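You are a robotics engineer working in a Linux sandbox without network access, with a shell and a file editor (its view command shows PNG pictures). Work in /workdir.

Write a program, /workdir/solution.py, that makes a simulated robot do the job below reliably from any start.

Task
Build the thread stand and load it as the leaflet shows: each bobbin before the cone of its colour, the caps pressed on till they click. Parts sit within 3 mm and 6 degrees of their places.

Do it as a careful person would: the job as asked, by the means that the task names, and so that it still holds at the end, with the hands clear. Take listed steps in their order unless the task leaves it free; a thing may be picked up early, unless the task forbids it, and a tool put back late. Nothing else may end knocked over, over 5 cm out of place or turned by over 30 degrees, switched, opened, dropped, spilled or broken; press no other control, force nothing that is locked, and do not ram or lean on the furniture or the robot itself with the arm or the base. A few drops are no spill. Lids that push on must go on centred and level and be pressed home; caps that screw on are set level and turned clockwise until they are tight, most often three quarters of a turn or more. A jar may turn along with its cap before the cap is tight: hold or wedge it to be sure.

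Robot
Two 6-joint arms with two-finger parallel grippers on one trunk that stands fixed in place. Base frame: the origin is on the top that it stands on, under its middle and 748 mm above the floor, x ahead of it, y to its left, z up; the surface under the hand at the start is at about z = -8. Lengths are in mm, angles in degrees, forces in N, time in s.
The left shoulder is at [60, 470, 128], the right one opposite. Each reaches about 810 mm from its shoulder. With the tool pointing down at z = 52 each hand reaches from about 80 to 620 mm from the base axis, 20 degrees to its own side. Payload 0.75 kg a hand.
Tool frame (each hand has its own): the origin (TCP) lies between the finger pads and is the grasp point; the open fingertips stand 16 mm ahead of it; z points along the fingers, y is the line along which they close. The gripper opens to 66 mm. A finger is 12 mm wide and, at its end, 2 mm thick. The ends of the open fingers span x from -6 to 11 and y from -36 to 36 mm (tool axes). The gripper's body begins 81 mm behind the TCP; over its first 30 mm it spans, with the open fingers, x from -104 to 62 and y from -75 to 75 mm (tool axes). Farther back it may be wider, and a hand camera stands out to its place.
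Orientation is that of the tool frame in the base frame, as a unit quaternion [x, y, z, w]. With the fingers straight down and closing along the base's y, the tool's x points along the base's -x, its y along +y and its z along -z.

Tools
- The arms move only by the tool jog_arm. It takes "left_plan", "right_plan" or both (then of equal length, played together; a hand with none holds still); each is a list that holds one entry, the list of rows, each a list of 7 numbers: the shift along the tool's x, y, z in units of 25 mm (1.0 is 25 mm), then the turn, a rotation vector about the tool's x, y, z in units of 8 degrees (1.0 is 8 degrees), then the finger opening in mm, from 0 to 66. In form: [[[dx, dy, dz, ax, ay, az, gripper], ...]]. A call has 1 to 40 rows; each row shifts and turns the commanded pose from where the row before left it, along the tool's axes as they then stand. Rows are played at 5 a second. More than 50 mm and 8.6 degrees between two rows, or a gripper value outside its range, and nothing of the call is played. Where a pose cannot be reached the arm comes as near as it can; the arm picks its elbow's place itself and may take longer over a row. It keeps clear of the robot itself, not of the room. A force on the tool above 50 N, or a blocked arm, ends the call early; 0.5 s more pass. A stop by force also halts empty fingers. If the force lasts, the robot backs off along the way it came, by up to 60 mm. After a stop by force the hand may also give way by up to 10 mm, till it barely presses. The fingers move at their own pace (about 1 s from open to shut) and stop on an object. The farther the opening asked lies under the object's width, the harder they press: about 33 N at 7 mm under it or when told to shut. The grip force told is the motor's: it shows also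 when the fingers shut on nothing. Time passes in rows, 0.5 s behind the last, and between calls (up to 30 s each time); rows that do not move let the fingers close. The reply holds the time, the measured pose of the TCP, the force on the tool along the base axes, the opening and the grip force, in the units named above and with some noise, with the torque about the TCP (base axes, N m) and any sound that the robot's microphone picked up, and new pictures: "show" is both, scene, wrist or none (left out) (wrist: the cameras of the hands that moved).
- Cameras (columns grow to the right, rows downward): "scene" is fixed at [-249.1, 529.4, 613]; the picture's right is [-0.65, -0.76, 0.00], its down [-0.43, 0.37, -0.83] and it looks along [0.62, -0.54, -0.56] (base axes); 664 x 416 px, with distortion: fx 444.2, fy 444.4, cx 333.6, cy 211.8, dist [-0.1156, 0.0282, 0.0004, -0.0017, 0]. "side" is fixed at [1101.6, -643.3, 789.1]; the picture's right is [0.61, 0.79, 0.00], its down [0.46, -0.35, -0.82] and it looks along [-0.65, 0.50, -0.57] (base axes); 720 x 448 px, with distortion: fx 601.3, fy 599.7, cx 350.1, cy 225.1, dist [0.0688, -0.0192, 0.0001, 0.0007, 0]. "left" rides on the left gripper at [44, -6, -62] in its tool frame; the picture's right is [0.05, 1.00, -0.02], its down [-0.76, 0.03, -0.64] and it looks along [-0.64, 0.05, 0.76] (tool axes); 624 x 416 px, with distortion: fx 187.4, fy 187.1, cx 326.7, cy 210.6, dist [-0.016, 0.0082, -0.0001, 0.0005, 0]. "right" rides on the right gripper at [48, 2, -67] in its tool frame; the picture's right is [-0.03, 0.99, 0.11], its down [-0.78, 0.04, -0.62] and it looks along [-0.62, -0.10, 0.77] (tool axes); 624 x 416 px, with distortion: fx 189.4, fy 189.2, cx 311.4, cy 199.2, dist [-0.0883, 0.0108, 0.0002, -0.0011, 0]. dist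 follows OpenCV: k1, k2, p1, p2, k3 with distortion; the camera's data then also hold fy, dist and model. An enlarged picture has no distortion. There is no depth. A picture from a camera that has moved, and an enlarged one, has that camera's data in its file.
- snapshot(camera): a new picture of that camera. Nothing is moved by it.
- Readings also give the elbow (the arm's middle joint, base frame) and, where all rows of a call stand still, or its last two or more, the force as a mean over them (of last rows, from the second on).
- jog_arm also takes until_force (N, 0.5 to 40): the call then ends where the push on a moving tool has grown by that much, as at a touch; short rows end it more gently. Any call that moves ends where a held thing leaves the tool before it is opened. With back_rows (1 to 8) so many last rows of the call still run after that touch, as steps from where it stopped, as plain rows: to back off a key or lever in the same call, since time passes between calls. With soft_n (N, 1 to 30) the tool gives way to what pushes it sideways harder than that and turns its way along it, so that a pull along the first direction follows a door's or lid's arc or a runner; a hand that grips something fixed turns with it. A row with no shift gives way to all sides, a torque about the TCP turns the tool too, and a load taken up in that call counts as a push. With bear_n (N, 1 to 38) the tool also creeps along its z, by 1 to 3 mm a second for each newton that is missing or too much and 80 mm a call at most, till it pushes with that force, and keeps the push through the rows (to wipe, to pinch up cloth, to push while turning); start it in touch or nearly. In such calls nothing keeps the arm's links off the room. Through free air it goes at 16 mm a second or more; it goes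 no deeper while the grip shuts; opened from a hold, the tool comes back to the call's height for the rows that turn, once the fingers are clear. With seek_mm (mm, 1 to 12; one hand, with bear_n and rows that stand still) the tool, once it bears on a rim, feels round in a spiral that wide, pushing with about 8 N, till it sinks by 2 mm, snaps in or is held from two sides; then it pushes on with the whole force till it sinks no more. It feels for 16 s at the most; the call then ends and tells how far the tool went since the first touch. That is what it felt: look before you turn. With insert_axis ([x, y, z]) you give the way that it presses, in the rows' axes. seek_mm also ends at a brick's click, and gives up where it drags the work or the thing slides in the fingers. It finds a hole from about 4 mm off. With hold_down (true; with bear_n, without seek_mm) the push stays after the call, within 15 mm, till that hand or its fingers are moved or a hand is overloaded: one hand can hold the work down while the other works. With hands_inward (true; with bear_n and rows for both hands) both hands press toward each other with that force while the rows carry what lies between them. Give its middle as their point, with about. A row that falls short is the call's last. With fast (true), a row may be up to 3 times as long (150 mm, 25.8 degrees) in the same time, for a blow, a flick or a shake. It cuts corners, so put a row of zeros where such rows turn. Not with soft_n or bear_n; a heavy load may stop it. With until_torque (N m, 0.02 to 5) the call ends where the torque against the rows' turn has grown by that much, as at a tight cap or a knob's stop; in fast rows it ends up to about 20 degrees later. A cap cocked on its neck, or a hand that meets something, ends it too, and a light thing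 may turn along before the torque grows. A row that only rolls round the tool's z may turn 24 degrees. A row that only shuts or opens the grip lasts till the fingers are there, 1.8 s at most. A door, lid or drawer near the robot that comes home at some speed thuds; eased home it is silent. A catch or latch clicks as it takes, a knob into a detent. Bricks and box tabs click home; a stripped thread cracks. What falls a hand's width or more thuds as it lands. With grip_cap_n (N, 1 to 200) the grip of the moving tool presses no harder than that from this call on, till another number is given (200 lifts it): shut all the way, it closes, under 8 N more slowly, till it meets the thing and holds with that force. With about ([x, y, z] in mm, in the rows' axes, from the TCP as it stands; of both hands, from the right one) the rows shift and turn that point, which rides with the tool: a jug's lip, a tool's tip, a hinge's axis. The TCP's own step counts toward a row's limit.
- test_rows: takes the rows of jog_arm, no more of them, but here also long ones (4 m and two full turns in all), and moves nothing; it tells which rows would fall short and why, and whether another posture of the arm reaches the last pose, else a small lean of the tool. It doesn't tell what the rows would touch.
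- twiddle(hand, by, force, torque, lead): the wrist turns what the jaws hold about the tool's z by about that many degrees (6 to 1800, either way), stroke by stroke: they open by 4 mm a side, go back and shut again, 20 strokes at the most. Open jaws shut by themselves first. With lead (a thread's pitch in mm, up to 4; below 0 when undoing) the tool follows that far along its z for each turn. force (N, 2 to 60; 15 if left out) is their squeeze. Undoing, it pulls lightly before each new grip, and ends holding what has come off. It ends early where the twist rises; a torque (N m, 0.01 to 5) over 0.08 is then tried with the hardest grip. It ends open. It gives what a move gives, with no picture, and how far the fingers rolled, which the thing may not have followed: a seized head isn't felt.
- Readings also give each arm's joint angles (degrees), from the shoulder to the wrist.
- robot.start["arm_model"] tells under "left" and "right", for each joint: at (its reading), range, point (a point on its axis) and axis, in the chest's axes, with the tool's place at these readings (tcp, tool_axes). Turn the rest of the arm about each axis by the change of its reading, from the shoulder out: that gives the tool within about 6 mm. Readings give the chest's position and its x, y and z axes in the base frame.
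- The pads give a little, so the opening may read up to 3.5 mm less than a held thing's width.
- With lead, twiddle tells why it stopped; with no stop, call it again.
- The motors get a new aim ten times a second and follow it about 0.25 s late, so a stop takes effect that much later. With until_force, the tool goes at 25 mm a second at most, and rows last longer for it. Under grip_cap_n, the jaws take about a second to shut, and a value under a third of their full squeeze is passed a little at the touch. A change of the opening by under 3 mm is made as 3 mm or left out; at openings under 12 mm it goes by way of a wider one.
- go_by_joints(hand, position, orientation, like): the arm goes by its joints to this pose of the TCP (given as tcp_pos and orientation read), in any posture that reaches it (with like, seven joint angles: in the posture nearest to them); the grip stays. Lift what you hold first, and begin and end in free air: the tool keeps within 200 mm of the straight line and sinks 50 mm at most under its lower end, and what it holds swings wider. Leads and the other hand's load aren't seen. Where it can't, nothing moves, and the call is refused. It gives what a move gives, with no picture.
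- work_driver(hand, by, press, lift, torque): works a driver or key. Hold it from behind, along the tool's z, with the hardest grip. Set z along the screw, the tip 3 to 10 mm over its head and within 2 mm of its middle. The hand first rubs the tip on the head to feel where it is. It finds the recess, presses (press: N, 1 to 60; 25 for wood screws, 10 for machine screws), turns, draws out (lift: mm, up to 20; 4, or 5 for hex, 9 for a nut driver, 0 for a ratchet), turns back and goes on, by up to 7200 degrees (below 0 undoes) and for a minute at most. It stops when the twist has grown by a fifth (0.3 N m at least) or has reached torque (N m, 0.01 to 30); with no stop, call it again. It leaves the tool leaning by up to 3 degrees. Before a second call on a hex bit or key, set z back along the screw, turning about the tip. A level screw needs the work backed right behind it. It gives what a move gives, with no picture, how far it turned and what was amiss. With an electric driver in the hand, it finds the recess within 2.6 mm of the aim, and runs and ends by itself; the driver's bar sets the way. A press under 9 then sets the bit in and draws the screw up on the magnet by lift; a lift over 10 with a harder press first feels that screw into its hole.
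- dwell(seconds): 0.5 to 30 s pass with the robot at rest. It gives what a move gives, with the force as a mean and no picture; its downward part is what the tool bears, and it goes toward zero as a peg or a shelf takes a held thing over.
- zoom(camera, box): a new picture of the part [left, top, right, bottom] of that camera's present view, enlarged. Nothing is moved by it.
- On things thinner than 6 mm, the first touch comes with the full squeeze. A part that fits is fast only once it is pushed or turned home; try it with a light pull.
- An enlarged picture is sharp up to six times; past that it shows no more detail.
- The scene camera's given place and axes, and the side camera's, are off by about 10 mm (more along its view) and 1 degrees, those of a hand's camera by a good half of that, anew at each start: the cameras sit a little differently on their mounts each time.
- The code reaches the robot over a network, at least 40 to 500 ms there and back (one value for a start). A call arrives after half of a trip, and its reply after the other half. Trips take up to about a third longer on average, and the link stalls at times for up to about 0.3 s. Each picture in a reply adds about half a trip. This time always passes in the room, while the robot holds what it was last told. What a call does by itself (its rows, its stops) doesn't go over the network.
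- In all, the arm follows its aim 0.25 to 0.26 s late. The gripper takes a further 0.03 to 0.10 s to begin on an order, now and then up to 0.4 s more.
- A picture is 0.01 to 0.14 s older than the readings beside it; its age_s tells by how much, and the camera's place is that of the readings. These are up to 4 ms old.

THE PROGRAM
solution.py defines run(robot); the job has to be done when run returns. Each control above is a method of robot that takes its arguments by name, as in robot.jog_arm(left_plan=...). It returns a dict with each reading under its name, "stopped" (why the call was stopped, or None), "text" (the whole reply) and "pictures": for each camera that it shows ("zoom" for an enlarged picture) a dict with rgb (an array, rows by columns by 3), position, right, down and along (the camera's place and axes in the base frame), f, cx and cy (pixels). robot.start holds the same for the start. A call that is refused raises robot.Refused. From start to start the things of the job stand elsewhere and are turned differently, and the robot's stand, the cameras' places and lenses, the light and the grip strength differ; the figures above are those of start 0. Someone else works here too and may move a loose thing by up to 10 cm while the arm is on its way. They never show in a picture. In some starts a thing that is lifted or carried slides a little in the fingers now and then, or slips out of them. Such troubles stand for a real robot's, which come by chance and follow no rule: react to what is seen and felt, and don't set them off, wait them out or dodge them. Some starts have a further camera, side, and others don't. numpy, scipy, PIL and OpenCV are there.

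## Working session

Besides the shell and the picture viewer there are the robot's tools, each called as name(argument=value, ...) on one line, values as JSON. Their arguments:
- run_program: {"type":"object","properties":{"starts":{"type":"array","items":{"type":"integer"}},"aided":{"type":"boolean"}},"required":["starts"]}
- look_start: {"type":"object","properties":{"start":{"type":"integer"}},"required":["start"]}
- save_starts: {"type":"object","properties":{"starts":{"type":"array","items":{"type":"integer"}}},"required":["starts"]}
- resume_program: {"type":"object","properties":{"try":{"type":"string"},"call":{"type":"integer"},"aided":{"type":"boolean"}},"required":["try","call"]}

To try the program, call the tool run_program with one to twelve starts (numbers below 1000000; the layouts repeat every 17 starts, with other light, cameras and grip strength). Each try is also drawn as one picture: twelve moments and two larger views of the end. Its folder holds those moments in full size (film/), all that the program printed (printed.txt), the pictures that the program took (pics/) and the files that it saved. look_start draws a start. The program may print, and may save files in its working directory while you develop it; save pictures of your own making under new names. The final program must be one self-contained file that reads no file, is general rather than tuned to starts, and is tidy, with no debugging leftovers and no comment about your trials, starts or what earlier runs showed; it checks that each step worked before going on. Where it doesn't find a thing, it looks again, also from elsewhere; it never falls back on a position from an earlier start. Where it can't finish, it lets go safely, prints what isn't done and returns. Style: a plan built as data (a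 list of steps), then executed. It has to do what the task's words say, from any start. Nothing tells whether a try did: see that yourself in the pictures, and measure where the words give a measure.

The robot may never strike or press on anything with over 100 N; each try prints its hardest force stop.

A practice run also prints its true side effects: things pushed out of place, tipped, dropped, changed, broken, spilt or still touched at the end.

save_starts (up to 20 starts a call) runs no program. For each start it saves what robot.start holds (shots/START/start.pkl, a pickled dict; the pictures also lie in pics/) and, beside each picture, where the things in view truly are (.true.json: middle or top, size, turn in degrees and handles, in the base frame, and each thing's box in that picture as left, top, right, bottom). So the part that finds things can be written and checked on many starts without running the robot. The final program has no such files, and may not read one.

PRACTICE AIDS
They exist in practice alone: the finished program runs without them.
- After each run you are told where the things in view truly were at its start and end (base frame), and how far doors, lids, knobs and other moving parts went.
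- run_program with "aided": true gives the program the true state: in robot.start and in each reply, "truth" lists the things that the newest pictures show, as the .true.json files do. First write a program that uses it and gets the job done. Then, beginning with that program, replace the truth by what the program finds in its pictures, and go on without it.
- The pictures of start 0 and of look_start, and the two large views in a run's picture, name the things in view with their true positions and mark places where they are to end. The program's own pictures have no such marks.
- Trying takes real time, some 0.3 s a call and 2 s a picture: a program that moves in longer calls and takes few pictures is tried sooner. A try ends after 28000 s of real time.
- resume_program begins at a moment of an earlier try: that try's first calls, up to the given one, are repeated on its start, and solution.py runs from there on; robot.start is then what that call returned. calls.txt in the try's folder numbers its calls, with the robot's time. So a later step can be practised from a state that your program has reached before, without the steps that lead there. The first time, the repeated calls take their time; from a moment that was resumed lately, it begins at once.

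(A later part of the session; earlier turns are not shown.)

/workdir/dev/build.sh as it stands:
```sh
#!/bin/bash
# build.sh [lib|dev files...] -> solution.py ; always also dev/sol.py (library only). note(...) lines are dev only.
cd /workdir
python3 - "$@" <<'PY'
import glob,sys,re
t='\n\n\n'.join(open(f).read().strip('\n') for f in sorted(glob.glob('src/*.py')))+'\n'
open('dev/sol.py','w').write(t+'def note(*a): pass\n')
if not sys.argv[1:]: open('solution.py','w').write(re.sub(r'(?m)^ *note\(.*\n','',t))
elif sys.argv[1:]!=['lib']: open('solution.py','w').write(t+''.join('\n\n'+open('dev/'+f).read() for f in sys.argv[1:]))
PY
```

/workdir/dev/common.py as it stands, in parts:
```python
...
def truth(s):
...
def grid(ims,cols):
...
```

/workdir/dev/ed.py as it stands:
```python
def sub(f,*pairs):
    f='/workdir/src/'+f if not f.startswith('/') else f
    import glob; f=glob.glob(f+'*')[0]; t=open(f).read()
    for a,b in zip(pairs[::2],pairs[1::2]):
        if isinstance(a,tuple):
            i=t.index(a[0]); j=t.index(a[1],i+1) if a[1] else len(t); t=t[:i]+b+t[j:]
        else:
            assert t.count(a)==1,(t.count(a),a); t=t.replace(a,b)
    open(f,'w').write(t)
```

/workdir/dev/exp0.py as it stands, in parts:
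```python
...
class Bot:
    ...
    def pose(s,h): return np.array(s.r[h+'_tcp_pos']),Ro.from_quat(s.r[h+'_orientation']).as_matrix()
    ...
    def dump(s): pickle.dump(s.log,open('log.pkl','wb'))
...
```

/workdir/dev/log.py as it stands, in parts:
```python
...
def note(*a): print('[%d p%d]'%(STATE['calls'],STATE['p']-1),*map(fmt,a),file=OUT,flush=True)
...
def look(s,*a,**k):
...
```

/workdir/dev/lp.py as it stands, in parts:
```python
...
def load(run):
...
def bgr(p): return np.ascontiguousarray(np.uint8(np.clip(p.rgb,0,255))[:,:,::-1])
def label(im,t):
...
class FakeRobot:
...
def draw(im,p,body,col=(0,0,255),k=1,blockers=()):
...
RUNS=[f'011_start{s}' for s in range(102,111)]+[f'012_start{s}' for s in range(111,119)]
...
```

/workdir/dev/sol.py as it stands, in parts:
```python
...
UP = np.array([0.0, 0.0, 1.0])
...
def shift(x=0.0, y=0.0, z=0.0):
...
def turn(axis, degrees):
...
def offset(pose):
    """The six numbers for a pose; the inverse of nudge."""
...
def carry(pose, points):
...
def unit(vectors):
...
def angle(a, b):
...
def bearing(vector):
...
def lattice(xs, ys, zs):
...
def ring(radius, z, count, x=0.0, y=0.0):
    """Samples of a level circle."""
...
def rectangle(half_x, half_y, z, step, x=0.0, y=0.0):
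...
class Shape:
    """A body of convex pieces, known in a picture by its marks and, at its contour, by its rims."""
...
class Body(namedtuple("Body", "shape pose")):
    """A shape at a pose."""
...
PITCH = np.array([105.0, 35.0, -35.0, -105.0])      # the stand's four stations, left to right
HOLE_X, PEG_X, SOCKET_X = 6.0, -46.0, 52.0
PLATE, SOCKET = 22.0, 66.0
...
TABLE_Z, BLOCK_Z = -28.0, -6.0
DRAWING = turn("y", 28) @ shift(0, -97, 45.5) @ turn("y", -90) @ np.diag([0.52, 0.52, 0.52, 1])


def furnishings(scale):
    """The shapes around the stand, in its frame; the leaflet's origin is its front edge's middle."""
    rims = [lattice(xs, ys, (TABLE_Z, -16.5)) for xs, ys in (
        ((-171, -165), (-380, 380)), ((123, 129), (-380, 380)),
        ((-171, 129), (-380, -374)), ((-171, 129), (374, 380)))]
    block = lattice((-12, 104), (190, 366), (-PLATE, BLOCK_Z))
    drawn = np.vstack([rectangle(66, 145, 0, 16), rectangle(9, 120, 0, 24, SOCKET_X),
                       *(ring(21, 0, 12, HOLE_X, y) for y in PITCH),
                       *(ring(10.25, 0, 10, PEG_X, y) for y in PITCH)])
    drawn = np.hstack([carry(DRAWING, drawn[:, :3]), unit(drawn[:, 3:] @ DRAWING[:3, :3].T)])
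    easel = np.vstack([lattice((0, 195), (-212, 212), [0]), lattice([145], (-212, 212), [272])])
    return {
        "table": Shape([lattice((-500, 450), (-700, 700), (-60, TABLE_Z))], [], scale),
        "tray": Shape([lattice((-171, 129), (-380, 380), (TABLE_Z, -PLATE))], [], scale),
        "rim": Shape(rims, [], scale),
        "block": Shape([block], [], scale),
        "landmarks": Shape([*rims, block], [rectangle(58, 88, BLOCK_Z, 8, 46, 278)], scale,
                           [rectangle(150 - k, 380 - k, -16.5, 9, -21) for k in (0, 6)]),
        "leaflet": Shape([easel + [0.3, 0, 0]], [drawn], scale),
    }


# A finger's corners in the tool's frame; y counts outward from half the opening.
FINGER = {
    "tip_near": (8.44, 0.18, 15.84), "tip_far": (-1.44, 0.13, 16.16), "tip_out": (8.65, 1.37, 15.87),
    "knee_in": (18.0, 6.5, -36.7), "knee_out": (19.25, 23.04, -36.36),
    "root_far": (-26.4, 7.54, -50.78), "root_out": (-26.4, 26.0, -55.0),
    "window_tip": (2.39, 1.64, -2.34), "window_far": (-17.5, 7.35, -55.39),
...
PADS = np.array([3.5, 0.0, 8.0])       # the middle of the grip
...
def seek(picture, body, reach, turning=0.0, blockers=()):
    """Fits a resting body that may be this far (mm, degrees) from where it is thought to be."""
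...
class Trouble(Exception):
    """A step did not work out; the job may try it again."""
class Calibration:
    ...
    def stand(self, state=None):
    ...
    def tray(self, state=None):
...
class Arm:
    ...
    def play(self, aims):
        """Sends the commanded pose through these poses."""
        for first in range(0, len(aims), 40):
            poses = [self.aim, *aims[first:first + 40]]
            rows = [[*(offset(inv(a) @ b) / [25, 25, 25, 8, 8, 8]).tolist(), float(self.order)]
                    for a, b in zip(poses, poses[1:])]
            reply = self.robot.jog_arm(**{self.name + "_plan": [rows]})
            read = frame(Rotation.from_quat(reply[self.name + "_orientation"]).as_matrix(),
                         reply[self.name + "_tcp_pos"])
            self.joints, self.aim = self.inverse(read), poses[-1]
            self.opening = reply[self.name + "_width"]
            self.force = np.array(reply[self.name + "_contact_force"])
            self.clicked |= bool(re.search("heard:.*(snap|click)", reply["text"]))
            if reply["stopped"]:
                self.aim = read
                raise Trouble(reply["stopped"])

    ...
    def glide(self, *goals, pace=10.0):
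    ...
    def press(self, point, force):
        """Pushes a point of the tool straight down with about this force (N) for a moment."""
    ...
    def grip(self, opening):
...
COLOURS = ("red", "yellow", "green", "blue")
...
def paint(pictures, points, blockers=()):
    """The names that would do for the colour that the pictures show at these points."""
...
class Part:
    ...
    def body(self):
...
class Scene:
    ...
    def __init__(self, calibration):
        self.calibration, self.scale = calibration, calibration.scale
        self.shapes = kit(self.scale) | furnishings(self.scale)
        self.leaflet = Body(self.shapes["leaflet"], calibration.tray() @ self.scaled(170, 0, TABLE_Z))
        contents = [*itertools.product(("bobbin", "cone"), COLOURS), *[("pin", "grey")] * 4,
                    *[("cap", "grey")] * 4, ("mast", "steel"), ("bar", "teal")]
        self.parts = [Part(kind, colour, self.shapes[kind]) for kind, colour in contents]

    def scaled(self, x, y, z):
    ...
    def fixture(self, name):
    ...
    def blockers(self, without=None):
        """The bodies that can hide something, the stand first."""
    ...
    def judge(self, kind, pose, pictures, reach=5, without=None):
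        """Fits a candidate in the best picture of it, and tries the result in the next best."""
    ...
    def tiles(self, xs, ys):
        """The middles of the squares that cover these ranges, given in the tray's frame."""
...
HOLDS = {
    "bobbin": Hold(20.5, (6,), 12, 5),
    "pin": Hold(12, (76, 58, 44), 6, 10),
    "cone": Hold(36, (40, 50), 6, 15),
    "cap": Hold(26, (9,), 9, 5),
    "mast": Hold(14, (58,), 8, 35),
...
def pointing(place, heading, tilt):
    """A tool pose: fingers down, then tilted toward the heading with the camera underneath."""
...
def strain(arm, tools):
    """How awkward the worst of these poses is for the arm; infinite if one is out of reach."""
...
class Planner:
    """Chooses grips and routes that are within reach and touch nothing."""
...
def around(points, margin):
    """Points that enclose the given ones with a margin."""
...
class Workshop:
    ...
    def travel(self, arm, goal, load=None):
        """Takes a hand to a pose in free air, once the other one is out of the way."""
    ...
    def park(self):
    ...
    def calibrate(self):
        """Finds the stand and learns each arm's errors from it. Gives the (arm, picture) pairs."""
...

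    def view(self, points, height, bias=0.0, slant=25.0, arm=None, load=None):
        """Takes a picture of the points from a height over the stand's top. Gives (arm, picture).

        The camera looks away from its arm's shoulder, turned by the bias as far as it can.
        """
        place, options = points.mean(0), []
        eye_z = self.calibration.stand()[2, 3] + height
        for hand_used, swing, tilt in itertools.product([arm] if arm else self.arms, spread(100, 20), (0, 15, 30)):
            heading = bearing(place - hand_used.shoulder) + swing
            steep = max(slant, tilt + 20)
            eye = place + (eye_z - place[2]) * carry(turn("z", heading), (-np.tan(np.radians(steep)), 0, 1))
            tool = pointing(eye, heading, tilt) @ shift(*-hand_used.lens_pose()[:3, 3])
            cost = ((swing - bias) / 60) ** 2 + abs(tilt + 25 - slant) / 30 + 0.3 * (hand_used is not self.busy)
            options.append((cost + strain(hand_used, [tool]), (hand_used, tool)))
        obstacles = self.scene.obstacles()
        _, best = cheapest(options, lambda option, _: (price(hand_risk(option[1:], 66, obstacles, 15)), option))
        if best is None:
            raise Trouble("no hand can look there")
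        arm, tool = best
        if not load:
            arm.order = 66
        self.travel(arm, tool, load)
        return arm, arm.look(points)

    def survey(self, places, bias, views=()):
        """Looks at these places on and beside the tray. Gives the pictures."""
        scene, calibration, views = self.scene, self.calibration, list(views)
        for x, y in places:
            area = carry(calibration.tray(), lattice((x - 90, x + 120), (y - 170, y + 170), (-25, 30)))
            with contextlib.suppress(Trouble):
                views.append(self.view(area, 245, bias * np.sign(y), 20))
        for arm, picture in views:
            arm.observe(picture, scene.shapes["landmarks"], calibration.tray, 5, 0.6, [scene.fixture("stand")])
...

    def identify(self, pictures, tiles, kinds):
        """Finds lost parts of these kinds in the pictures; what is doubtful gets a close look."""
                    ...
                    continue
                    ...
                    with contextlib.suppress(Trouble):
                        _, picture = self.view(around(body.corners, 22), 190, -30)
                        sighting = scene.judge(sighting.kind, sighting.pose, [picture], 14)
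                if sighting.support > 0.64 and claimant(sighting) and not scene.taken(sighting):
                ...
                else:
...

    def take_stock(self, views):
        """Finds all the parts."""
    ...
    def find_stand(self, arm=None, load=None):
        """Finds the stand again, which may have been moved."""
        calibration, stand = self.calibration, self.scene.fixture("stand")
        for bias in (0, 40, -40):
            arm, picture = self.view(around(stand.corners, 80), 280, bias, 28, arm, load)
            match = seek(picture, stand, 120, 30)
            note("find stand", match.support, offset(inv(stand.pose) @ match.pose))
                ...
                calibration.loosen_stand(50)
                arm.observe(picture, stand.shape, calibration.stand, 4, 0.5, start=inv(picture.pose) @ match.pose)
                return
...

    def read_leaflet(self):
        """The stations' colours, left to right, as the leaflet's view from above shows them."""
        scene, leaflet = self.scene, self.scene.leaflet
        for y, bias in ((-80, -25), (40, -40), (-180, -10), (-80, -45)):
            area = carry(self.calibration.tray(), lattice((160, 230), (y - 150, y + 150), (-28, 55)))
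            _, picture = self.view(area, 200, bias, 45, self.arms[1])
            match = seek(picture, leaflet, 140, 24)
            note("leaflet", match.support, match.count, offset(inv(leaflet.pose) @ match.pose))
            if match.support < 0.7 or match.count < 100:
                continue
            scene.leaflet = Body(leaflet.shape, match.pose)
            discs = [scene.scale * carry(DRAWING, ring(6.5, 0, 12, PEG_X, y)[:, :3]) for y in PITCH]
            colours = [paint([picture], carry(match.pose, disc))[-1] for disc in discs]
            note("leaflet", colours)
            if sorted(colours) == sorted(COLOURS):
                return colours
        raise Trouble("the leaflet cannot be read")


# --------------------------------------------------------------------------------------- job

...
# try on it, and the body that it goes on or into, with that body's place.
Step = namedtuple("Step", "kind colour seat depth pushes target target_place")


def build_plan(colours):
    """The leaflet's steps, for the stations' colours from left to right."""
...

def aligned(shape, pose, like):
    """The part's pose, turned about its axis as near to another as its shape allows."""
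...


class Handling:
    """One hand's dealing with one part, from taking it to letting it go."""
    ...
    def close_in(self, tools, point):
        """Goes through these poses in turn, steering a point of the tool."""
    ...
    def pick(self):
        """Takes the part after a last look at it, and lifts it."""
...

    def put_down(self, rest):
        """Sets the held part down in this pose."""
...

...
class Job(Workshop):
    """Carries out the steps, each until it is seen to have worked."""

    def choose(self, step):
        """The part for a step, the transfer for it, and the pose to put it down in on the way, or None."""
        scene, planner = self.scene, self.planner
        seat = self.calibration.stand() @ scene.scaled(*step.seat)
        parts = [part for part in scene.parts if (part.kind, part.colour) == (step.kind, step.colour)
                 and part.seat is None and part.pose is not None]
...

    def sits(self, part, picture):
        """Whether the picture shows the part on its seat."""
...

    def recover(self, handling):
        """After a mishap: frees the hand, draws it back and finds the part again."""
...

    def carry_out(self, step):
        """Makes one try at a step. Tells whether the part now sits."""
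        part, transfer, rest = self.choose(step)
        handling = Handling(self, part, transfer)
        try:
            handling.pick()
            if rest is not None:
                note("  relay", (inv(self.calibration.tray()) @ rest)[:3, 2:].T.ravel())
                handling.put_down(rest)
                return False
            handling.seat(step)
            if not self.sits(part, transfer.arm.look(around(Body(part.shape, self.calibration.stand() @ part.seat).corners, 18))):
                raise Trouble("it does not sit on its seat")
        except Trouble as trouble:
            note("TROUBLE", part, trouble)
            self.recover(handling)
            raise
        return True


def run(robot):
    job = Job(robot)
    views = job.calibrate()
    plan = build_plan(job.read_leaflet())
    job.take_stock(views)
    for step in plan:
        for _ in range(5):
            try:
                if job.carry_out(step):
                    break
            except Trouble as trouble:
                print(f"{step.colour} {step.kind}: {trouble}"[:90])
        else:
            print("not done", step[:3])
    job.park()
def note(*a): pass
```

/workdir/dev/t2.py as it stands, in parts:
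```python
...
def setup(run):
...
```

```bash
cd /workdir/dev && cat > t9.py <<'E'
from t2 import *
def one(run):
    L,cal,A,sc,P=setup(run); t0=time.time()
    p=P['leaflet'][0]; m=seek(p,sc.leaflet,140,24)
    discs=[sc.scale*carry(DRAWING,ring(6.5,0,12,PEG_X,y)[:,:3]) for y in PITCH]
    im=draw(bgr(p),p,Body(sc.leaflet.shape,m.pose))
    print(f"{run[-3:]} {time.time()-t0:.0f}s {m.support:.2f} {m.count} {offset(inv(sc.leaflet.pose)@m.pose).round(0)} {[paint([p],carry(m.pose,d))[-1] for d in discs]} scale {sc.scale:.3f}")
    return label(cv2.resize(im[::-1,::-1],(624,416)),run[-3:])
R=[r for r in RUNS if len(sys.argv)<2 or r[-3:] in sys.argv]
cv2.imwrite('/tmp/a.png',grid(Pool(2).map(one,R),2))
E
python3 t9.py 102 103 104 107 108 115
```

```text
102 0s 0.98 169 [-5. -1.  2.  0.  2.  0.] ['red', 'yellow', 'green', 'blue'] scale 0.963
107 0s 0.35 170 [10. -9. -0. -0.  0. -4.] ['red', 'yellow', 'green', 'blue'] scale 0.946
108 0s 0.97 129 [17. 54.  1. -0.  1. 12.] ['grey', 'yellow', 'green', 'blue'] scale 0.960
103 0s 0.43 169 [-17. -21.  -1.  -1.   1.  -2.] ['red', 'yellow', 'green', 'blue'] scale 0.977
104 0s 0.20 169 [ 1. -7.  0.  0.  0.  6.] ['red', 'yellow', 'yellow', 'yellow'] scale 0.926
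115 0s 0.47 170 [ 7. -4.  1.  0.  1.  0.] ['red', 'yellow', 'green', 'yellow'] scale 0.927
```

View /tmp/a.png

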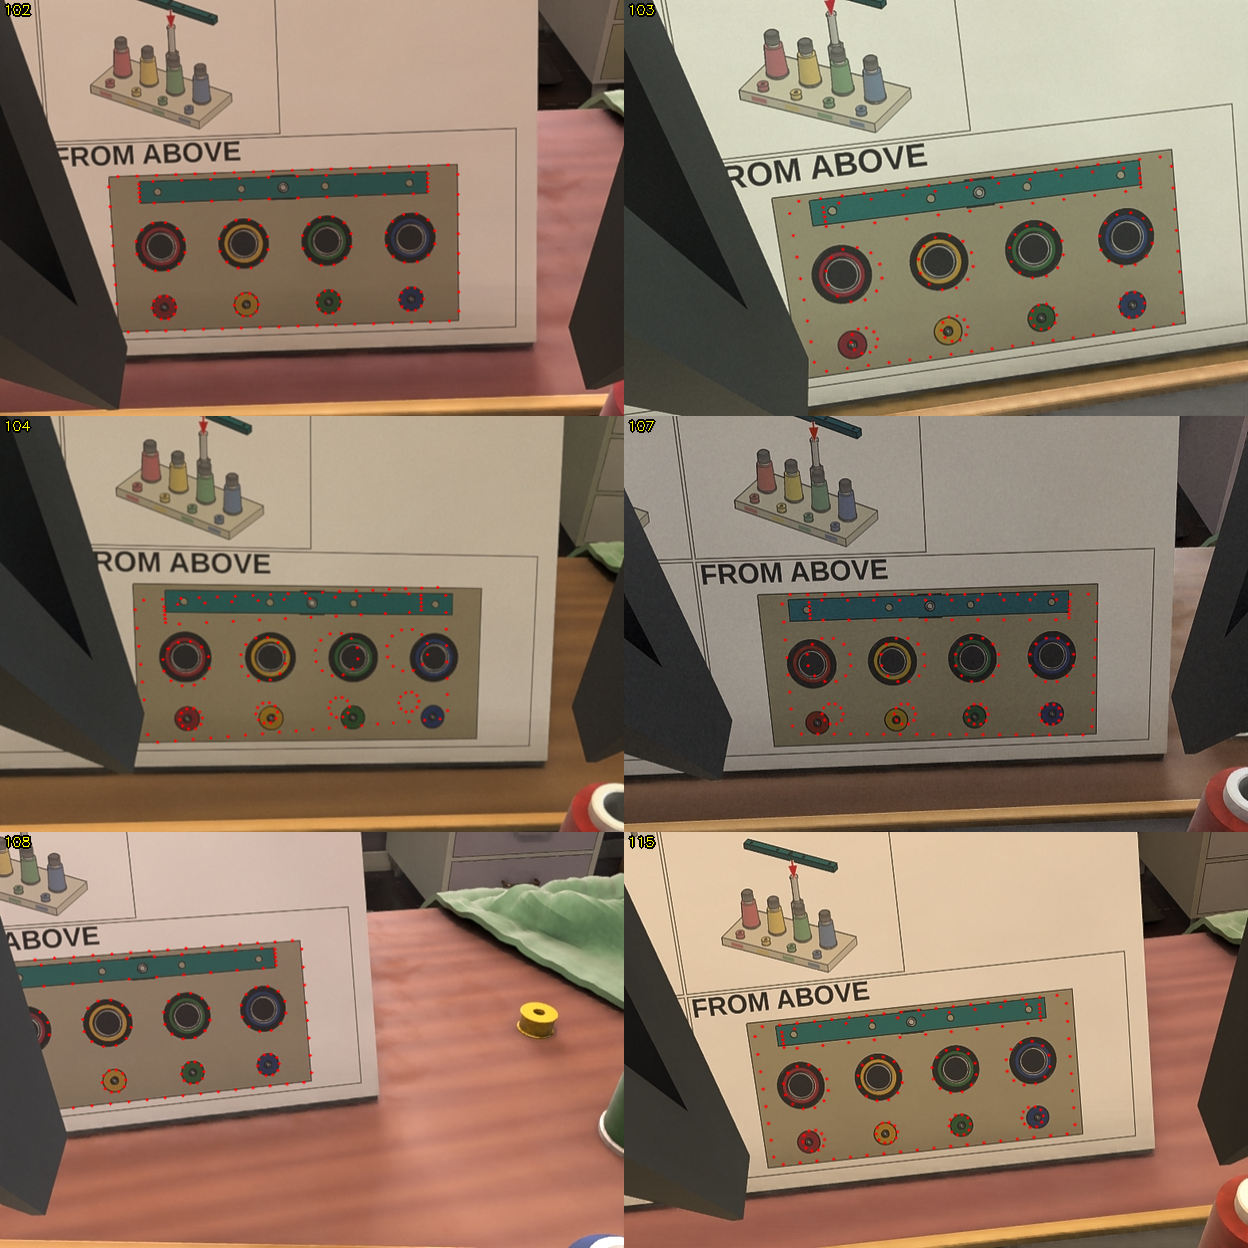

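```bash
cd /workdir/dev && python3 - <<'E'
from ed import sub
sub('10',('def furnishings','# A finger'),'''def furnishings(scale):
    """The shapes around the stand, in the tray's frame, which is the stand's when that is centred."""
    rims = [lattice(xs, ys, (TABLE_Z, -16.5)) for xs, ys in (
        ((-171, -165), (-380, 380)), ((123, 129), (-380, 380)),
        ((-171, 129), (-380, -374)), ((-171, 129), (374, 380)))]
    block = lattice((-12, 104), (190, 366), (-PLATE, BLOCK_Z))
    return {
        "table": Shape([lattice((-500, 450), (-700, 700), (-60, TABLE_Z))], [], scale),
        "tray": Shape([lattice((-171, 129), (-380, 380), (TABLE_Z, -PLATE))], [], scale),
        "rim": Shape(rims, [], scale),
        "block": Shape([block], [], scale),
        "landmarks": Shape([*rims, block], [rectangle(58, 88, BLOCK_Z, 8, 46, 278)], scale,
                           [rectangle(150 - k, 380 - k, -16.5, 9, -21) for k in (0, 6)]),
    }


def leaflet(scale):
    """The leaflet, marked with its view from above. Its origin is the middle of its front edge."""
    drawn = np.vstack([rectangle(66, 145, 0, 16), rectangle(9, 120, 0, 24, SOCKET_X),
                       *(ring(21, 0, 12, HOLE_X, y) for y in PITCH),
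                       *(ring(10.25, 0, 10, PEG_X, y) for y in PITCH)])
    drawn = np.hstack([carry(DRAWING, drawn[:, :3]), unit(drawn[:, 3:] @ DRAWING[:3, :3].T)])
    easel = np.vstack([lattice((0, 195), (-212, 212), [0]), lattice([145], (-212, 212), [272])])
    return Shape([easel + [0.3, 0, 0]], [drawn], scale)


''')
sub('40','Body(self.shapes["leaflet"], cal','Body(leaflet(1.0), cal')
sub('55',('    def read_leaflet',None),'''    def read_leaflet(self):
        """The stations' colours, left to right, as the leaflet's view from above shows them."""
        scene, expected = self.scene, self.scene.leaflet.pose
        for aside, bias in ((0, -25), (0, -40), (120, -30), (-100, -10)):
            drawing = carry(scene.leaflet.pose @ shift(y=aside), scene.leaflet.shape.marks[:, :3])
            _, picture = self.view(around(drawing, 70), 200, bias, 45, self.arms[1])
            shapes = [leaflet(size) for size in np.arange(0.9, 1.08, 0.015)]
            matches = [seek(picture, Body(shape, expected), 140, 24) for shape in shapes]
            shape, match = max(zip(shapes, matches), key=lambda entry: entry[1].support * entry[1].count)
            note("leaflet", shape.scale, match.support, match.count, offset(inv(expected) @ match.pose))
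            if match.support < 0.7 or match.count < 80:
                continue
            scene.leaflet = Body(shape, match.pose)
            discs = [shape.scale * carry(DRAWING, ring(6.5, 0, 12, PEG_X, y)[:, :3]) for y in PITCH]
            colours = [paint([picture], carry(match.pose, disc))[-1] for disc in discs]
            note("leaflet", colours)
            if sorted(colours) == sorted(COLOURS):
                return colours
        raise Trouble("the leaflet cannot be read")
''')
sub('/workdir/dev/t9.py',"m=seek(p,sc.leaflet,140,24)","sh,m=max([(s,seek(p,Body(s,sc.leaflet.pose),140,24)) for s in map(leaflet,np.arange(.9,1.08,.015))],key=lambda e:e[1].support*e[1].count)","sc.scale*carry","sh.scale*carry","sc.leaflet.shape","sh","{sc.scale:.3f}","{sh.scale:.3f}")
E
./build.sh log.py && python3 t9.py
```

```text
102 4s 0.98 168 [-3. -0.  0. -0.  2. -0.] ['red', 'yellow', 'green', 'blue'] scale 0.975
103 4s 0.98 165 [-23. -15.   2.   0.   2.   0.] ['red', 'yellow', 'green', 'blue'] scale 1.020
104 4s 0.99 167 [ 1. -1.  1. -0.  2.  0.] ['red', 'yellow', 'green', 'blue'] scale 1.020
111 3s 0.91 152 [ 5. -1.  0. -0.  1. -1.] ['red', 'yellow', 'green', 'blue'] scale 0.960
112 4s 0.96 170 [ 3.  1. -1. -0.  2. -0.] ['red', 'yellow', 'green', 'blue'] scale 0.990
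113 4s 0.97 165 [14. 29.  1. -0.  2.  2.] ['red', 'yellow', 'green', 'blue'] scale 0.990
117 5s 0.99 168 [-3. -0.  0. -0.  2. -0.] ['red', 'yellow', 'green', 'blue'] scale 0.975
118 4s 0.98 170 [  8. -19.   2.  -0.   1.   1.] ['red', 'yellow', 'green', 'blue'] scale 0.960
105 3s 0.98 170 [-1. -0.  1. -0.  2.  0.] ['red', 'yellow', 'green', 'blue'] scale 0.975
106 4s 0.97 167 [-8. -0.  1. -0.  2. -0.] ['red', 'yellow', 'green', 'blue'] scale 0.990
107 4s 0.97 170 [-2. -1.  1. -0.  2. -0.] ['red', 'yellow', 'green', 'blue'] scale 1.005
108 4s 0.97 129 [17. 54.  1. -0.  1. 12.] ['grey', 'yellow', 'green', 'blue'] scale 0.960
109 3s 0.98 170 [ 2. -1.  2.  0.  2.  0.] ['red', 'yellow', 'green', 'blue'] scale 0.945
110 3s 0.98 168 [ 5. -1.  2.  0.  2.  0.] ['red', 'yellow', 'green', 'blue'] scale 0.945
114 4s 0.99 170 [-4. -0.  2.  0.  2.  0.] ['red', 'yellow', 'green', 'blue'] scale 0.975
115 4s 0.96 170 [ 6.  1. -0. -0.  2. -0.] ['red', 'yellow', 'green', 'blue'] scale 0.975
116 4s 0.97 170 [-9. -0.  1. -0.  2.  0.] ['red', 'yellow', 'green', 'blue'] scale 1.005
```

```bash
cd /workdir/dev && python3 - <<'E'
from ed import sub
sub('10','turn("y", 28) @ shift(0, -97','turn("y", 29.7) @ shift(0, -97','lattice([145], (-212, 212), [272])','lattice([154.3], (-212, 212), [270])')
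sub('60',
('    def sits(','    def recover'),'''    def sits(self, part, arm=None):
        """Whether the part shows on its seat, to this hand as it stands or else from elsewhere."""
        seat = self.calibration.stand() @ part.seat
        area = around(Body(part.shape, seat).corners, 18)
        for bias in [None] * bool(arm) + [-25, 25]:
            if bias is not None:
                self.find_stand()
                arm = self.aim_at(area, part.seat[2, 3] + part.shape.height + 130, bias, 35)
            sighting = self.scene.judge(part.kind, seat, [arm.look(area)], 5, part)
            miss = offset(inv(seat) @ aligned(part.shape, sighting.pose, seat))
            note("  sits", part, bias, sighting.support, miss)
            if sighting.support > 0.55 and max(norm(miss[:2]), abs(miss[2]), norm(miss[3:])) < 4.5:
                return True
        return False

''',
('    def carry_out',None),'''    def carry_out(self, step):
        """Makes one try at a step, or brings its part to where the next try can take it."""
        part, transfer, rest = self.choose(step)
        handling = Handling(self, part, transfer)
        try:
            handling.pick()
            if rest is not None:
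                note("  relay", (inv(self.calibration.tray()) @ rest)[:3, 2:].T.ravel())
                handling.put_down(rest)
                return
            handling.seat(step)
            if not self.sits(part, transfer.arm):
                raise Trouble("it does not sit on its seat")
        except Trouble as trouble:
            note("TROUBLE", part, trouble)
            self.recover(handling)
            raise
        self.seated[step] = part
        if step.kind == "cap" and not handling.click_home():
            self.unclicked.append(step)

    def inspect(self):
        """Looks whether the seated parts that show still sit; those that do not count as lost."""
        self.find_stand()
        scene = self.scene
        area = around(np.vstack([body.corners for body in scene.blockers()[3:]]), 25)
        picture = self.aim_at(area, 250, 0, 40).look(area)
        for step, part in list(self.seated.items()):
            if step.kind != "pin":
                sighting = scene.judge(part.kind, part.pose, [picture], 4, part)
                note("inspect", part, sighting.support, offset(inv(part.pose) @ sighting.pose))
                if sighting.support < 0.55 and not self.sits(part):
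                    part.pose = part.seat = None
                    del self.seated[step]

    def work_through(self, plan):
        """Does the steps in their order; one that keeps failing waits for the others of its kind."""
        tries = dict.fromkeys(plan, 0)
        while left := [step for step in plan if step not in self.seated]:
            step = min((step for step in left if step.kind == left[0].kind), key=lambda step: tries[step] // 3)
            if tries[step] == TRIES:
                raise Trouble(f"{describe(step)} keeps failing")
            tries[step] += 1
            try:
                self.carry_out(step)
            except Trouble as trouble:
                print(f"Trying again, {describe(step)}: {trouble}")
            if len(self.seated) == len(plan):
                self.inspect()


def run(robot):
    job, plan = Job(robot), None
    try:
        views = job.calibrate()
        plan = build_plan(job.read_leaflet())
        job.take_stock(views)
        job.work_through(plan)
    except (Trouble, robot.Refused) as trouble:
        print("Giving up:", trouble)
    with contextlib.suppress(Trouble, robot.Refused):
        job.park()
    if plan is None:
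        print("Not done: all of the job")
        return
    undone = [describe(step) for step in plan if step not in job.seated]
    undone += [f"the click of {describe(step)}" for step in job.unclicked]
    print("Not done: " + "; ".join(undone) if undone else "The stand is built and loaded.")
''',
'''    """Carries out the steps, each until it is seen to have worked."""
''','''    """Carries out the steps, each until it is seen to have worked."""

    def __init__(self, robot):
        super().__init__(robot)
        self.seated = {}        # the part of each step that is done
        self.unclicked = []
''',
'''def aligned(''','''def describe(step):
    station = f" at station {list(PITCH).index(step.seat[1]) + 1}" if step.seat[1] else ""
    return f"the {step.colour} {step.kind}{station}"


def aligned(''',
'''target target_place")
''','''target target_place")
TRIES = 9       # for each step
''',
'''    def put_down(self, rest):''','''    def click_home(self):
        """Presses on the seated cap with shut fingers, if it has not clicked yet. Tells if it has."""
        arm, tip = self.arm, PADS + 8 * UP
        top = carry(self.calibration.stand() @ self.part.seat, self.part.shape.height * UP)
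        tools = (pointing(top, bearing(top - arm.shoulder), tilt) @ shift(*-tip) for tilt in range(0, 45, 5))
        tool = next((tool for tool in tools if strain(arm, [shift(z=30) @ tool]) < 1), None)
        for force in (32, 42):
            if arm.clicked or tool is None:
                break
            self.workshop.travel(arm, shift(z=30) @ tool)
            arm.grip(0)
            with contextlib.suppress(Trouble):
                self.close_in([shift(z=gap) @ tool for gap in (24, 12, 5, -1)], tip)
                arm.press(tip, force)
            arm.glide(shift(z=30) @ tool)
            note("  click_home", force, arm.clicked)
        return arm.clicked

    def put_down(self, rest):''')
sub('55','''    def view(self, points, height, bias=0.0, slant=25.0, arm=None, load=None):
        """Takes a picture of the points from a height over the stand's top. Gives (arm, picture).
''','''    def aim_at(self, points, height, bias=0.0, slant=25.0, arm=None, load=None):
        """Points a hand's camera at the points from a height over the stand's top. Gives its arm.
''',"        return arm, arm.look(points)\n","        return arm\n",
"                views.append(self.view(area, 245, bias * np.sign(y), 20))","                arm = self.aim_at(area, 245, bias * np.sign(y), 20)\n                views.append((arm, arm.look(area)))",
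"                        _, picture = self.view(around(body.corners, 22), 190, -30)\n","                        area = around(body.corners, 22)\n                        picture = self.aim_at(area, 190, -30).look(area)\n",
"            arm, picture = self.view(around(stand.corners, 80), 280, bias, 28, arm, load)\n","            arm = self.aim_at(stand.corners, 280, bias, 28, arm, load)\n            picture = arm.look(around(stand.corners, 80))\n",
"            _, picture = self.view(around(drawing, 70), 200, bias, 45, self.arms[1])\n","            picture = self.aim_at(drawing, 200, bias, 45, self.arms[1]).look(around(drawing, 70))\n",
"match = seek(picture, stand, 120, 30)","match = seek(picture, stand, 120, 30, blockers)",
"calibration.stand, 4, 0.5, start=","calibration.stand, 4, 0.5, blockers, ",
"""        calibration, stand = self.calibration, self.scene.fixture("stand")
""","""        calibration, (stand, *blockers) = self.calibration, self.scene.blockers()
""")
sub('30','raise Trouble(reply["stopped"])','raise Trouble(reply["stopped"].split(";")[0])')
E
./build.sh log.py; python3 - <<'E'
from common import *
for t in truth(4): print({k:v for k,v in t.items() if k not in('box',)})
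E
```

```text
{'name': 'blue bobbin', 'centre': [301.0, -346.0, 4.0], 'size': [20.0, 20.0, 12.0], 'yaw': 178.0, 'tilt': 0, 'foot_top_z': [-1.0, 10.0]}
{'name': 'blue thread cone', 'centre': [277.0, -281.0, 31.0], 'size': [41.0, 39.0, 65.0], 'yaw': 5.0, 'tilt': 0, 'foot_top_z': [-1.0, 64.0]}
{'name': 'green bobbin', 'centre': [353.0, -375.0, 4.0], 'size': [20.0, 20.0, 12.0], 'yaw': 143.0, 'tilt': 0, 'foot_top_z': [-1.0, 10.0]}
{'name': 'green thread cone', 'centre': [361.0, -334.0, 31.0], 'size': [41.0, 39.0, 65.0], 'yaw': 36.0, 'tilt': 0, 'foot_top_z': [-1.0, 64.0]}
{'name': 'mast rod', 'centre': [343.0, 317.0, 50.0], 'size': [18.0, 18.0, 100.0], 'yaw': 171.0, 'tilt': 0, 'foot_top_z': [0.0, 100.0]}
{'name': 'red bobbin', 'centre': [202.0, -312.0, 4.0], 'size': [20.0, 20.0, 12.0], 'yaw': 90.0, 'tilt': 0, 'foot_top_z': [-1.0, 10.0]}
{'name': 'red thread cone', 'centre': [383.0, -246.0, 31.0], 'size': [41.0, 39.0, 65.0], 'yaw': -76.0, 'tilt': 0, 'foot_top_z': [-1.0, 64.0]}
{'name': 'spool cap', 'centre': [214.0, 386.0, 2.0], 'size': [26.0, 26.0, 19.0], 'yaw': 63.0, 'tilt': 0, 'foot_top_z': [-7.0, 12.0]}
{'name': 'spool pin', 'centre': [256.0, 301.0, 47.0], 'size': [31.0, 31.0, 96.0], 'yaw': 123.0, 'tilt': 0, 'foot_top_z': [-1.0, 95.0]}
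{'name': 'spool pin', 'centre': [314.0, 191.0, 49.0], 'size': [31.0, 31.0, 96.0], 'yaw': -47.0, 'tilt': 0, 'foot_top_z': [1.0, 97.0]}
{'name': 'spool pin', 'centre': [320.0, 445.0, 4.0], 'size': [31.0, 31.0, 96.0], 'yaw': 176.0, 'tilt': 97, 'foot_top_z': [-23.0, 31.0]}
{'name': 'spool pin', 'centre': [378.0, 193.0, 49.0], 'size': [31.0, 31.0, 96.0], 'yaw': -154.0, 'tilt': 0, 'foot_top_z': [1.0, 97.0]}
{'name': 'thread guide bar', 'centre': [183.0, -24.0, 6.0], 'size': [236.0, 18.0, 14.0], 'yaw': -88.0, 'tilt': 0, 'foot_top_z': [-1.0, 12.0]}
{'name': 'thread stand base', 'centre': [306.0, -21.0, 42.0], 'size': [285.0, 130.0, 87.0], 'yaw': -88.0, 'tilt': 0, 'foot_top_z': [-1.0, 85.0]}
{'name': 'yellow bobbin', 'centre': [196.0, -188.0, 4.0], 'size': [20.0, 20.0, 12.0], 'yaw': 20.0, 'tilt': 0, 'foot_top_z': [-1.0, 10.0]}
{'name': 'yellow thread cone', 'centre': [311.0, -232.0, 31.0], 'size': [41.0, 39.0, 65.0], 'yaw': -88.0, 'tilt': 0, 'foot_top_z': [-1.0, 64.0]}
```

```bash
cd /workdir/dev && python3 - <<'E'
from ed import sub
sub('60',('        seat = self.calibration.stand() @ part.seat\n        area','            sighting = self.scene.judge(part.kind, seat'),'''        for bias in [None] * bool(arm) + [-25, 25]:
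            if bias == -25:
                self.find_stand()
            seat = self.calibration.stand() @ part.seat
            area = around(Body(part.shape, seat).corners, 18)
            if bias:
                arm = self.aim_at(area, part.seat[2, 3] + part.shape.height + 130, bias, 35)
''')
E
./build.sh log.py; cat > t10.py <<'E'
# offline: identify on logged pictures, then plan the whole job
from t2 import *
def one(run):
    L,cal,A,sc,P=setup(run); t0=time.time()
    job=Job(FakeRobot(L[0]['r'])); job.calibration=cal; job.arms=list(A.values()); job.scene=sc; job.planner=Planner(sc,job.arms)
    f=f'/tmp/parts{run}.pkl'
    if os.path.exists(f):
        poses,ls,lp_=pickle.load(open(f,'rb')); sc.leaflet=Body(leaflet(ls),lp_)
        for p,q in zip(sc.parts,poses): p.pose=q
    else:
        sh,m=max([(s,seek(P['leaflet'][0],Body(s,sc.leaflet.pose),140,24)) for s in map(leaflet,np.arange(.9,1.08,.015))],key=lambda e:e[1].support*e[1].count); sc.leaflet=Body(sh,m.pose)
        def no(*a,**k): raise Trouble('x')
        job.aim_at=no; pp=P['survey']+P['cal']
        job.identify(pp,sc.tiles((-150,-90),(-30,30)),{'bar'})
        job.identify(pp,np.vstack([sc.tiles((-200,330),ys) for ys in((130,520),(-520,-130))]),set(HOLDS)-{'bar'})
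        pickle.dump(([p.pose for p in sc.parts],sh.scale,m.pose),open(f,'wb'))
    o=f'{run[-3:]} {time.time()-t0:.0f}s missing {[str(p) for p in sc.parts if p.pose is None]}\n  '; t0=time.time()
    job.search=lambda *a:None
    for step in build_plan(COLOURS):
        for k in range(3):
            try: part,tr,rest=job.choose(step)
            except Trouble as t: o+=f' {step.kind[:3]}:{str(t)[:9]}!'; break
            tilt=(180-angle(tr.grasp[:3,2],UP))*(1 if tr.grasp[2,0]<0 else -1)
            o+=f" {step.kind[:2]}{'L' if abs(part.pose[2,2])<.8 else ''}:{tr.arm.name[0]}{tilt:.0f}/{tr.cost:.1f}"
            if rest is None: part.seat=sc.scaled(*step.seat); break
            part.pose=rest; o+='>'
    return o+f' {time.time()-t0:.0f}s'
if __name__=='__main__':
    for o in Pool(2).imap(one,[r for r in RUNS if len(sys.argv)<2 or r[-3:] in sys.argv]): print(o,flush=True)
E
OMP_NUM_THREADS=1 OPENBLAS_NUM_THREADS=1 timeout 570 python3 t10.py
```

```text
102 13s missing []
   bo:r15/0.2 bo:r5/0.0 bo:r5/0.0 bo:r15/0.1 pi:l25/0.4 pi:l15/0.0 pi:l5/0.0 pi:l5/0.0 co:r25/0.4 co:r15/0.0 co:r15/0.0 co:r15/0.0 ca:l25/1.1 ca:l15/0.2 ca:l5/0.1 ca:l-5/0.1 ma:l25/0.2 ba:l15/0.2 2s
103 18s missing []
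   bo:r15/0.5 bo:r5/0.1 bo:r5/0.2 bo:r-5/0.1 pi:l35/0.6 pi:l15/0.0 pi:l5/0.0 pi:l5/0.0 co:r35/1.2 co:r15/0.1 co:r15/0.0 co:r15/0.0 ca:l35/1.2 ca:l15/0.1 ca:l5/0.0 caL:l45/1.7 ma:l25/0.1 ba:l25/0.3 2s
104 17s missing ['grey cap']
   bo:r25/1.0 bo:r15/0.1 bo:r5/0.0 bo:r5/0.0 pi:l25/0.2 pi:l15/0.0 pi:l5/0.0 pi:l5/0.0 co:r35/1.5 co:r25/0.2 co:r15/0.0 co:r25/0.1 ca:l25/1.0 ca:l15/0.2 ca:l5/0.0 cap:it is not! ma:l25/0.2 ba:l25/0.4 2s
105 37s missing ['grey pin']
   bo:r25/0.7 bo:r5/0.1 bo:r15/0.1 bo:r5/0.1 pi:l35/0.6 pi:l25/0.1 pi:l5/0.0 pin:it is not! co:r35/1.4 co:r15/0.2 co:r15/0.0 co:r15/0.0 ca:l35/1.1 ca:l15/0.4 ca:l5/0.0 ca:l5/0.0 ma:l25/0.1 ba:r25/0.5 3s
106 39s missing []
   bo:r15/0.3 bo:r5/0.0 bo:r5/0.2 bo:r15/0.1 pi:l25/0.6 pi:l15/0.0 pi:l5/0.0 piL:l65/3.9 co:r25/0.2 co:r15/0.0 co:r15/0.0 co:r15/0.0 ca:l35/1.2 ca:l15/0.3 ca:l5/0.1 ca:l-5/0.1 ma:l25/0.2 ba:r15/0.1 3s
107 14s missing []
   bo:r15/0.2 bo:r5/0.0 bo:r5/0.0 bo:r5/0.0 pi:l35/0.6 pi:l15/0.1 pi:l5/0.0 pi:l5/0.0 co:r25/0.3 co:r15/0.0 co:r15/0.1 co:r15/0.0 ca:l35/1.2 ca:l15/0.3 ca:l5/0.0 ca:l5/0.1 ma:l25/0.1 ba:r15/0.2 3s
108 13s missing []
   bo:r25/0.8 bo:r15/0.1 bo:r5/0.0 bo:r5/0.0 pi:l25/0.1 pi:l15/0.0 pi:l5/0.0 pi:l15/0.0 co:l25/0.4 co:r25/0.2 co:r15/0.0 co:r15/0.0 ca:l25/0.7 ca:l15/0.1 ca:l5/0.1 ca:l-5/0.2 ma:l25/0.1 ba:r25/0.3 2s
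109 35s missing []
   bo:r15/0.3 bo:r5/0.0 bo:r5/0.1 bo:r5/0.0 pi:l25/0.3 pi:l15/0.0 pi:l5/0.0 piL:l-95/5.2> piL:l-55/4.9 co:r25/0.6 co:r15/0.0 co:r15/0.0 co:r15/0.0 ca:l25/1.0 ca:l15/0.2 ca:l5/0.0 ca:l-5/0.1 ma:l15/0.2 ba:l25/0.4 15s
110 13s missing []
   bo:r15/0.4 bo:r5/0.0 bo:r-5/0.1 bo:r-5/0.1 pi:l25/0.1 pi:l15/0.0 pi:l5/0.0 pi:l5/0.0 co:r25/0.3 co:r15/0.0 co:r15/0.0 co:r15/0.0 ca:l25/0.6 ca:l5/0.0 ca:l5/0.0 ca:l-5/0.1 ma:l25/0.1 ba:r15/0.1 2s
111 11s missing []
   bo:r15/0.2 bo:r5/0.2 bo:r5/0.0 bo:r15/0.1 pi:l35/0.9 pi:l25/0.1 pi:l5/0.0 pi:l5/0.0 co:r25/0.3 co:r15/0.0 co:r15/0.0 co:r15/0.0 ca:l35/1.2 ca:l25/0.8 ca:l5/0.0 ca:l-5/0.3 ma:l25/0.2 ba:r15/0.2 3s
112 19s missing []
   bo:r15/0.2 bo:r5/0.0 bo:r5/0.1 bo:r5/0.2 pi:l25/0.4 pi:l15/0.0 pi:l5/0.0 pi:l5/0.0 co:r25/0.1 co:r15/0.0 co:r15/0.0 co:r15/0.0 ca:l25/1.1 ca:l15/0.3 ca:l-15/0.4 caL:r55/2.2 ma:l15/0.2 ba:l15/0.2 2s
113 38s missing ['grey cap']
   bo:r15/0.3 bo:r5/0.1 bo:r5/0.0 bo:r-15/0.4 pi:l25/0.2 pi:l15/0.0 pi:l5/0.0 piL:l95/1.0> piL:l65/4.2 co:r25/0.3 co:r15/0.0 co:r15/0.0 co:r15/0.0 ca:l25/0.9 ca:l15/0.5 ca:l-5/0.2 cap:it is not! ma:l25/0.2 ba:r15/0.1 9s
114 32s missing []
   bo:r-45/13.2> bo:r15/0.3 bo:r5/0.1 bo:r5/0.0 bo:r5/0.1 pi:l25/0.1 pi:l15/0.0 pi:l5/0.0 piL:l95/0.6> piL:l65/4.8 co:r25/0.4 co:r15/0.0 co:r15/0.0 co:r15/0.0 ca:l25/0.6 ca:l5/0.1 ca:l5/0.0 ca:l-5/0.1 ma:l25/0.2 ba:r15/0.1 33s
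115 32s missing []
   bo:r15/0.4 bo:r5/0.0 bo:r-5/0.1 bo:r5/0.0 pi:l35/0.6 pi:l25/0.1 pi:l15/0.0 pin:no hand c! co:r25/0.4 co:r15/0.0 co:r15/0.0 co:r15/0.0 ca:l35/1.2 ca:l25/0.5 ca:l15/0.2 ca:l5/0.1 ma:l25/0.1 ba:r15/0.1 17s
116 32s missing []
   bo:r15/0.6 bo:r25/1.2 bo:r-15/1.9 bo:r5/0.2 pi:l35/1.2 pi:l15/0.0 pi:l5/0.0 piL:l95/0.8> piL:l-55/5.1 co:r35/1.0 co:r15/0.0 co:r15/0.0 co:r15/0.0 ca:l35/1.2 ca:l15/0.2 ca:l5/0.0 ca:l-5/0.2 ma:l25/0.2 ba:l25/0.3 14s
117 11s missing []
   bo:r45/2.5 bo:l25/0.3 bo:r15/0.3 bo:r5/0.1 pi:l15/0.0 pi:l15/0.0 pi:l5/0.0 pi:l5/0.0 co:l45/2.1 co:l35/0.9 co:r25/0.2 co:r15/0.0 ca:l15/0.1 ca:l5/0.0 ca:l5/0.0 ca:l5/0.2 ma:l25/0.1 ba:l5/0.1 2s
118 35s missing []
   bo:r15/0.4 bo:r15/0.3 bo:r25/0.2 bo:r5/0.0 pi:l35/0.8 pi:l25/0.1 pi:l5/0.0 piL:l95/1.2> piL:l-55/5.2 co:r25/1.0 co:r15/0.0 co:r15/0.0 co:r15/0.0 ca:l35/1.3 ca:l15/0.5 ca:l5/0.0 cap:no hand c! ma:l25/0.1 ba:l25/0.4 23s
```

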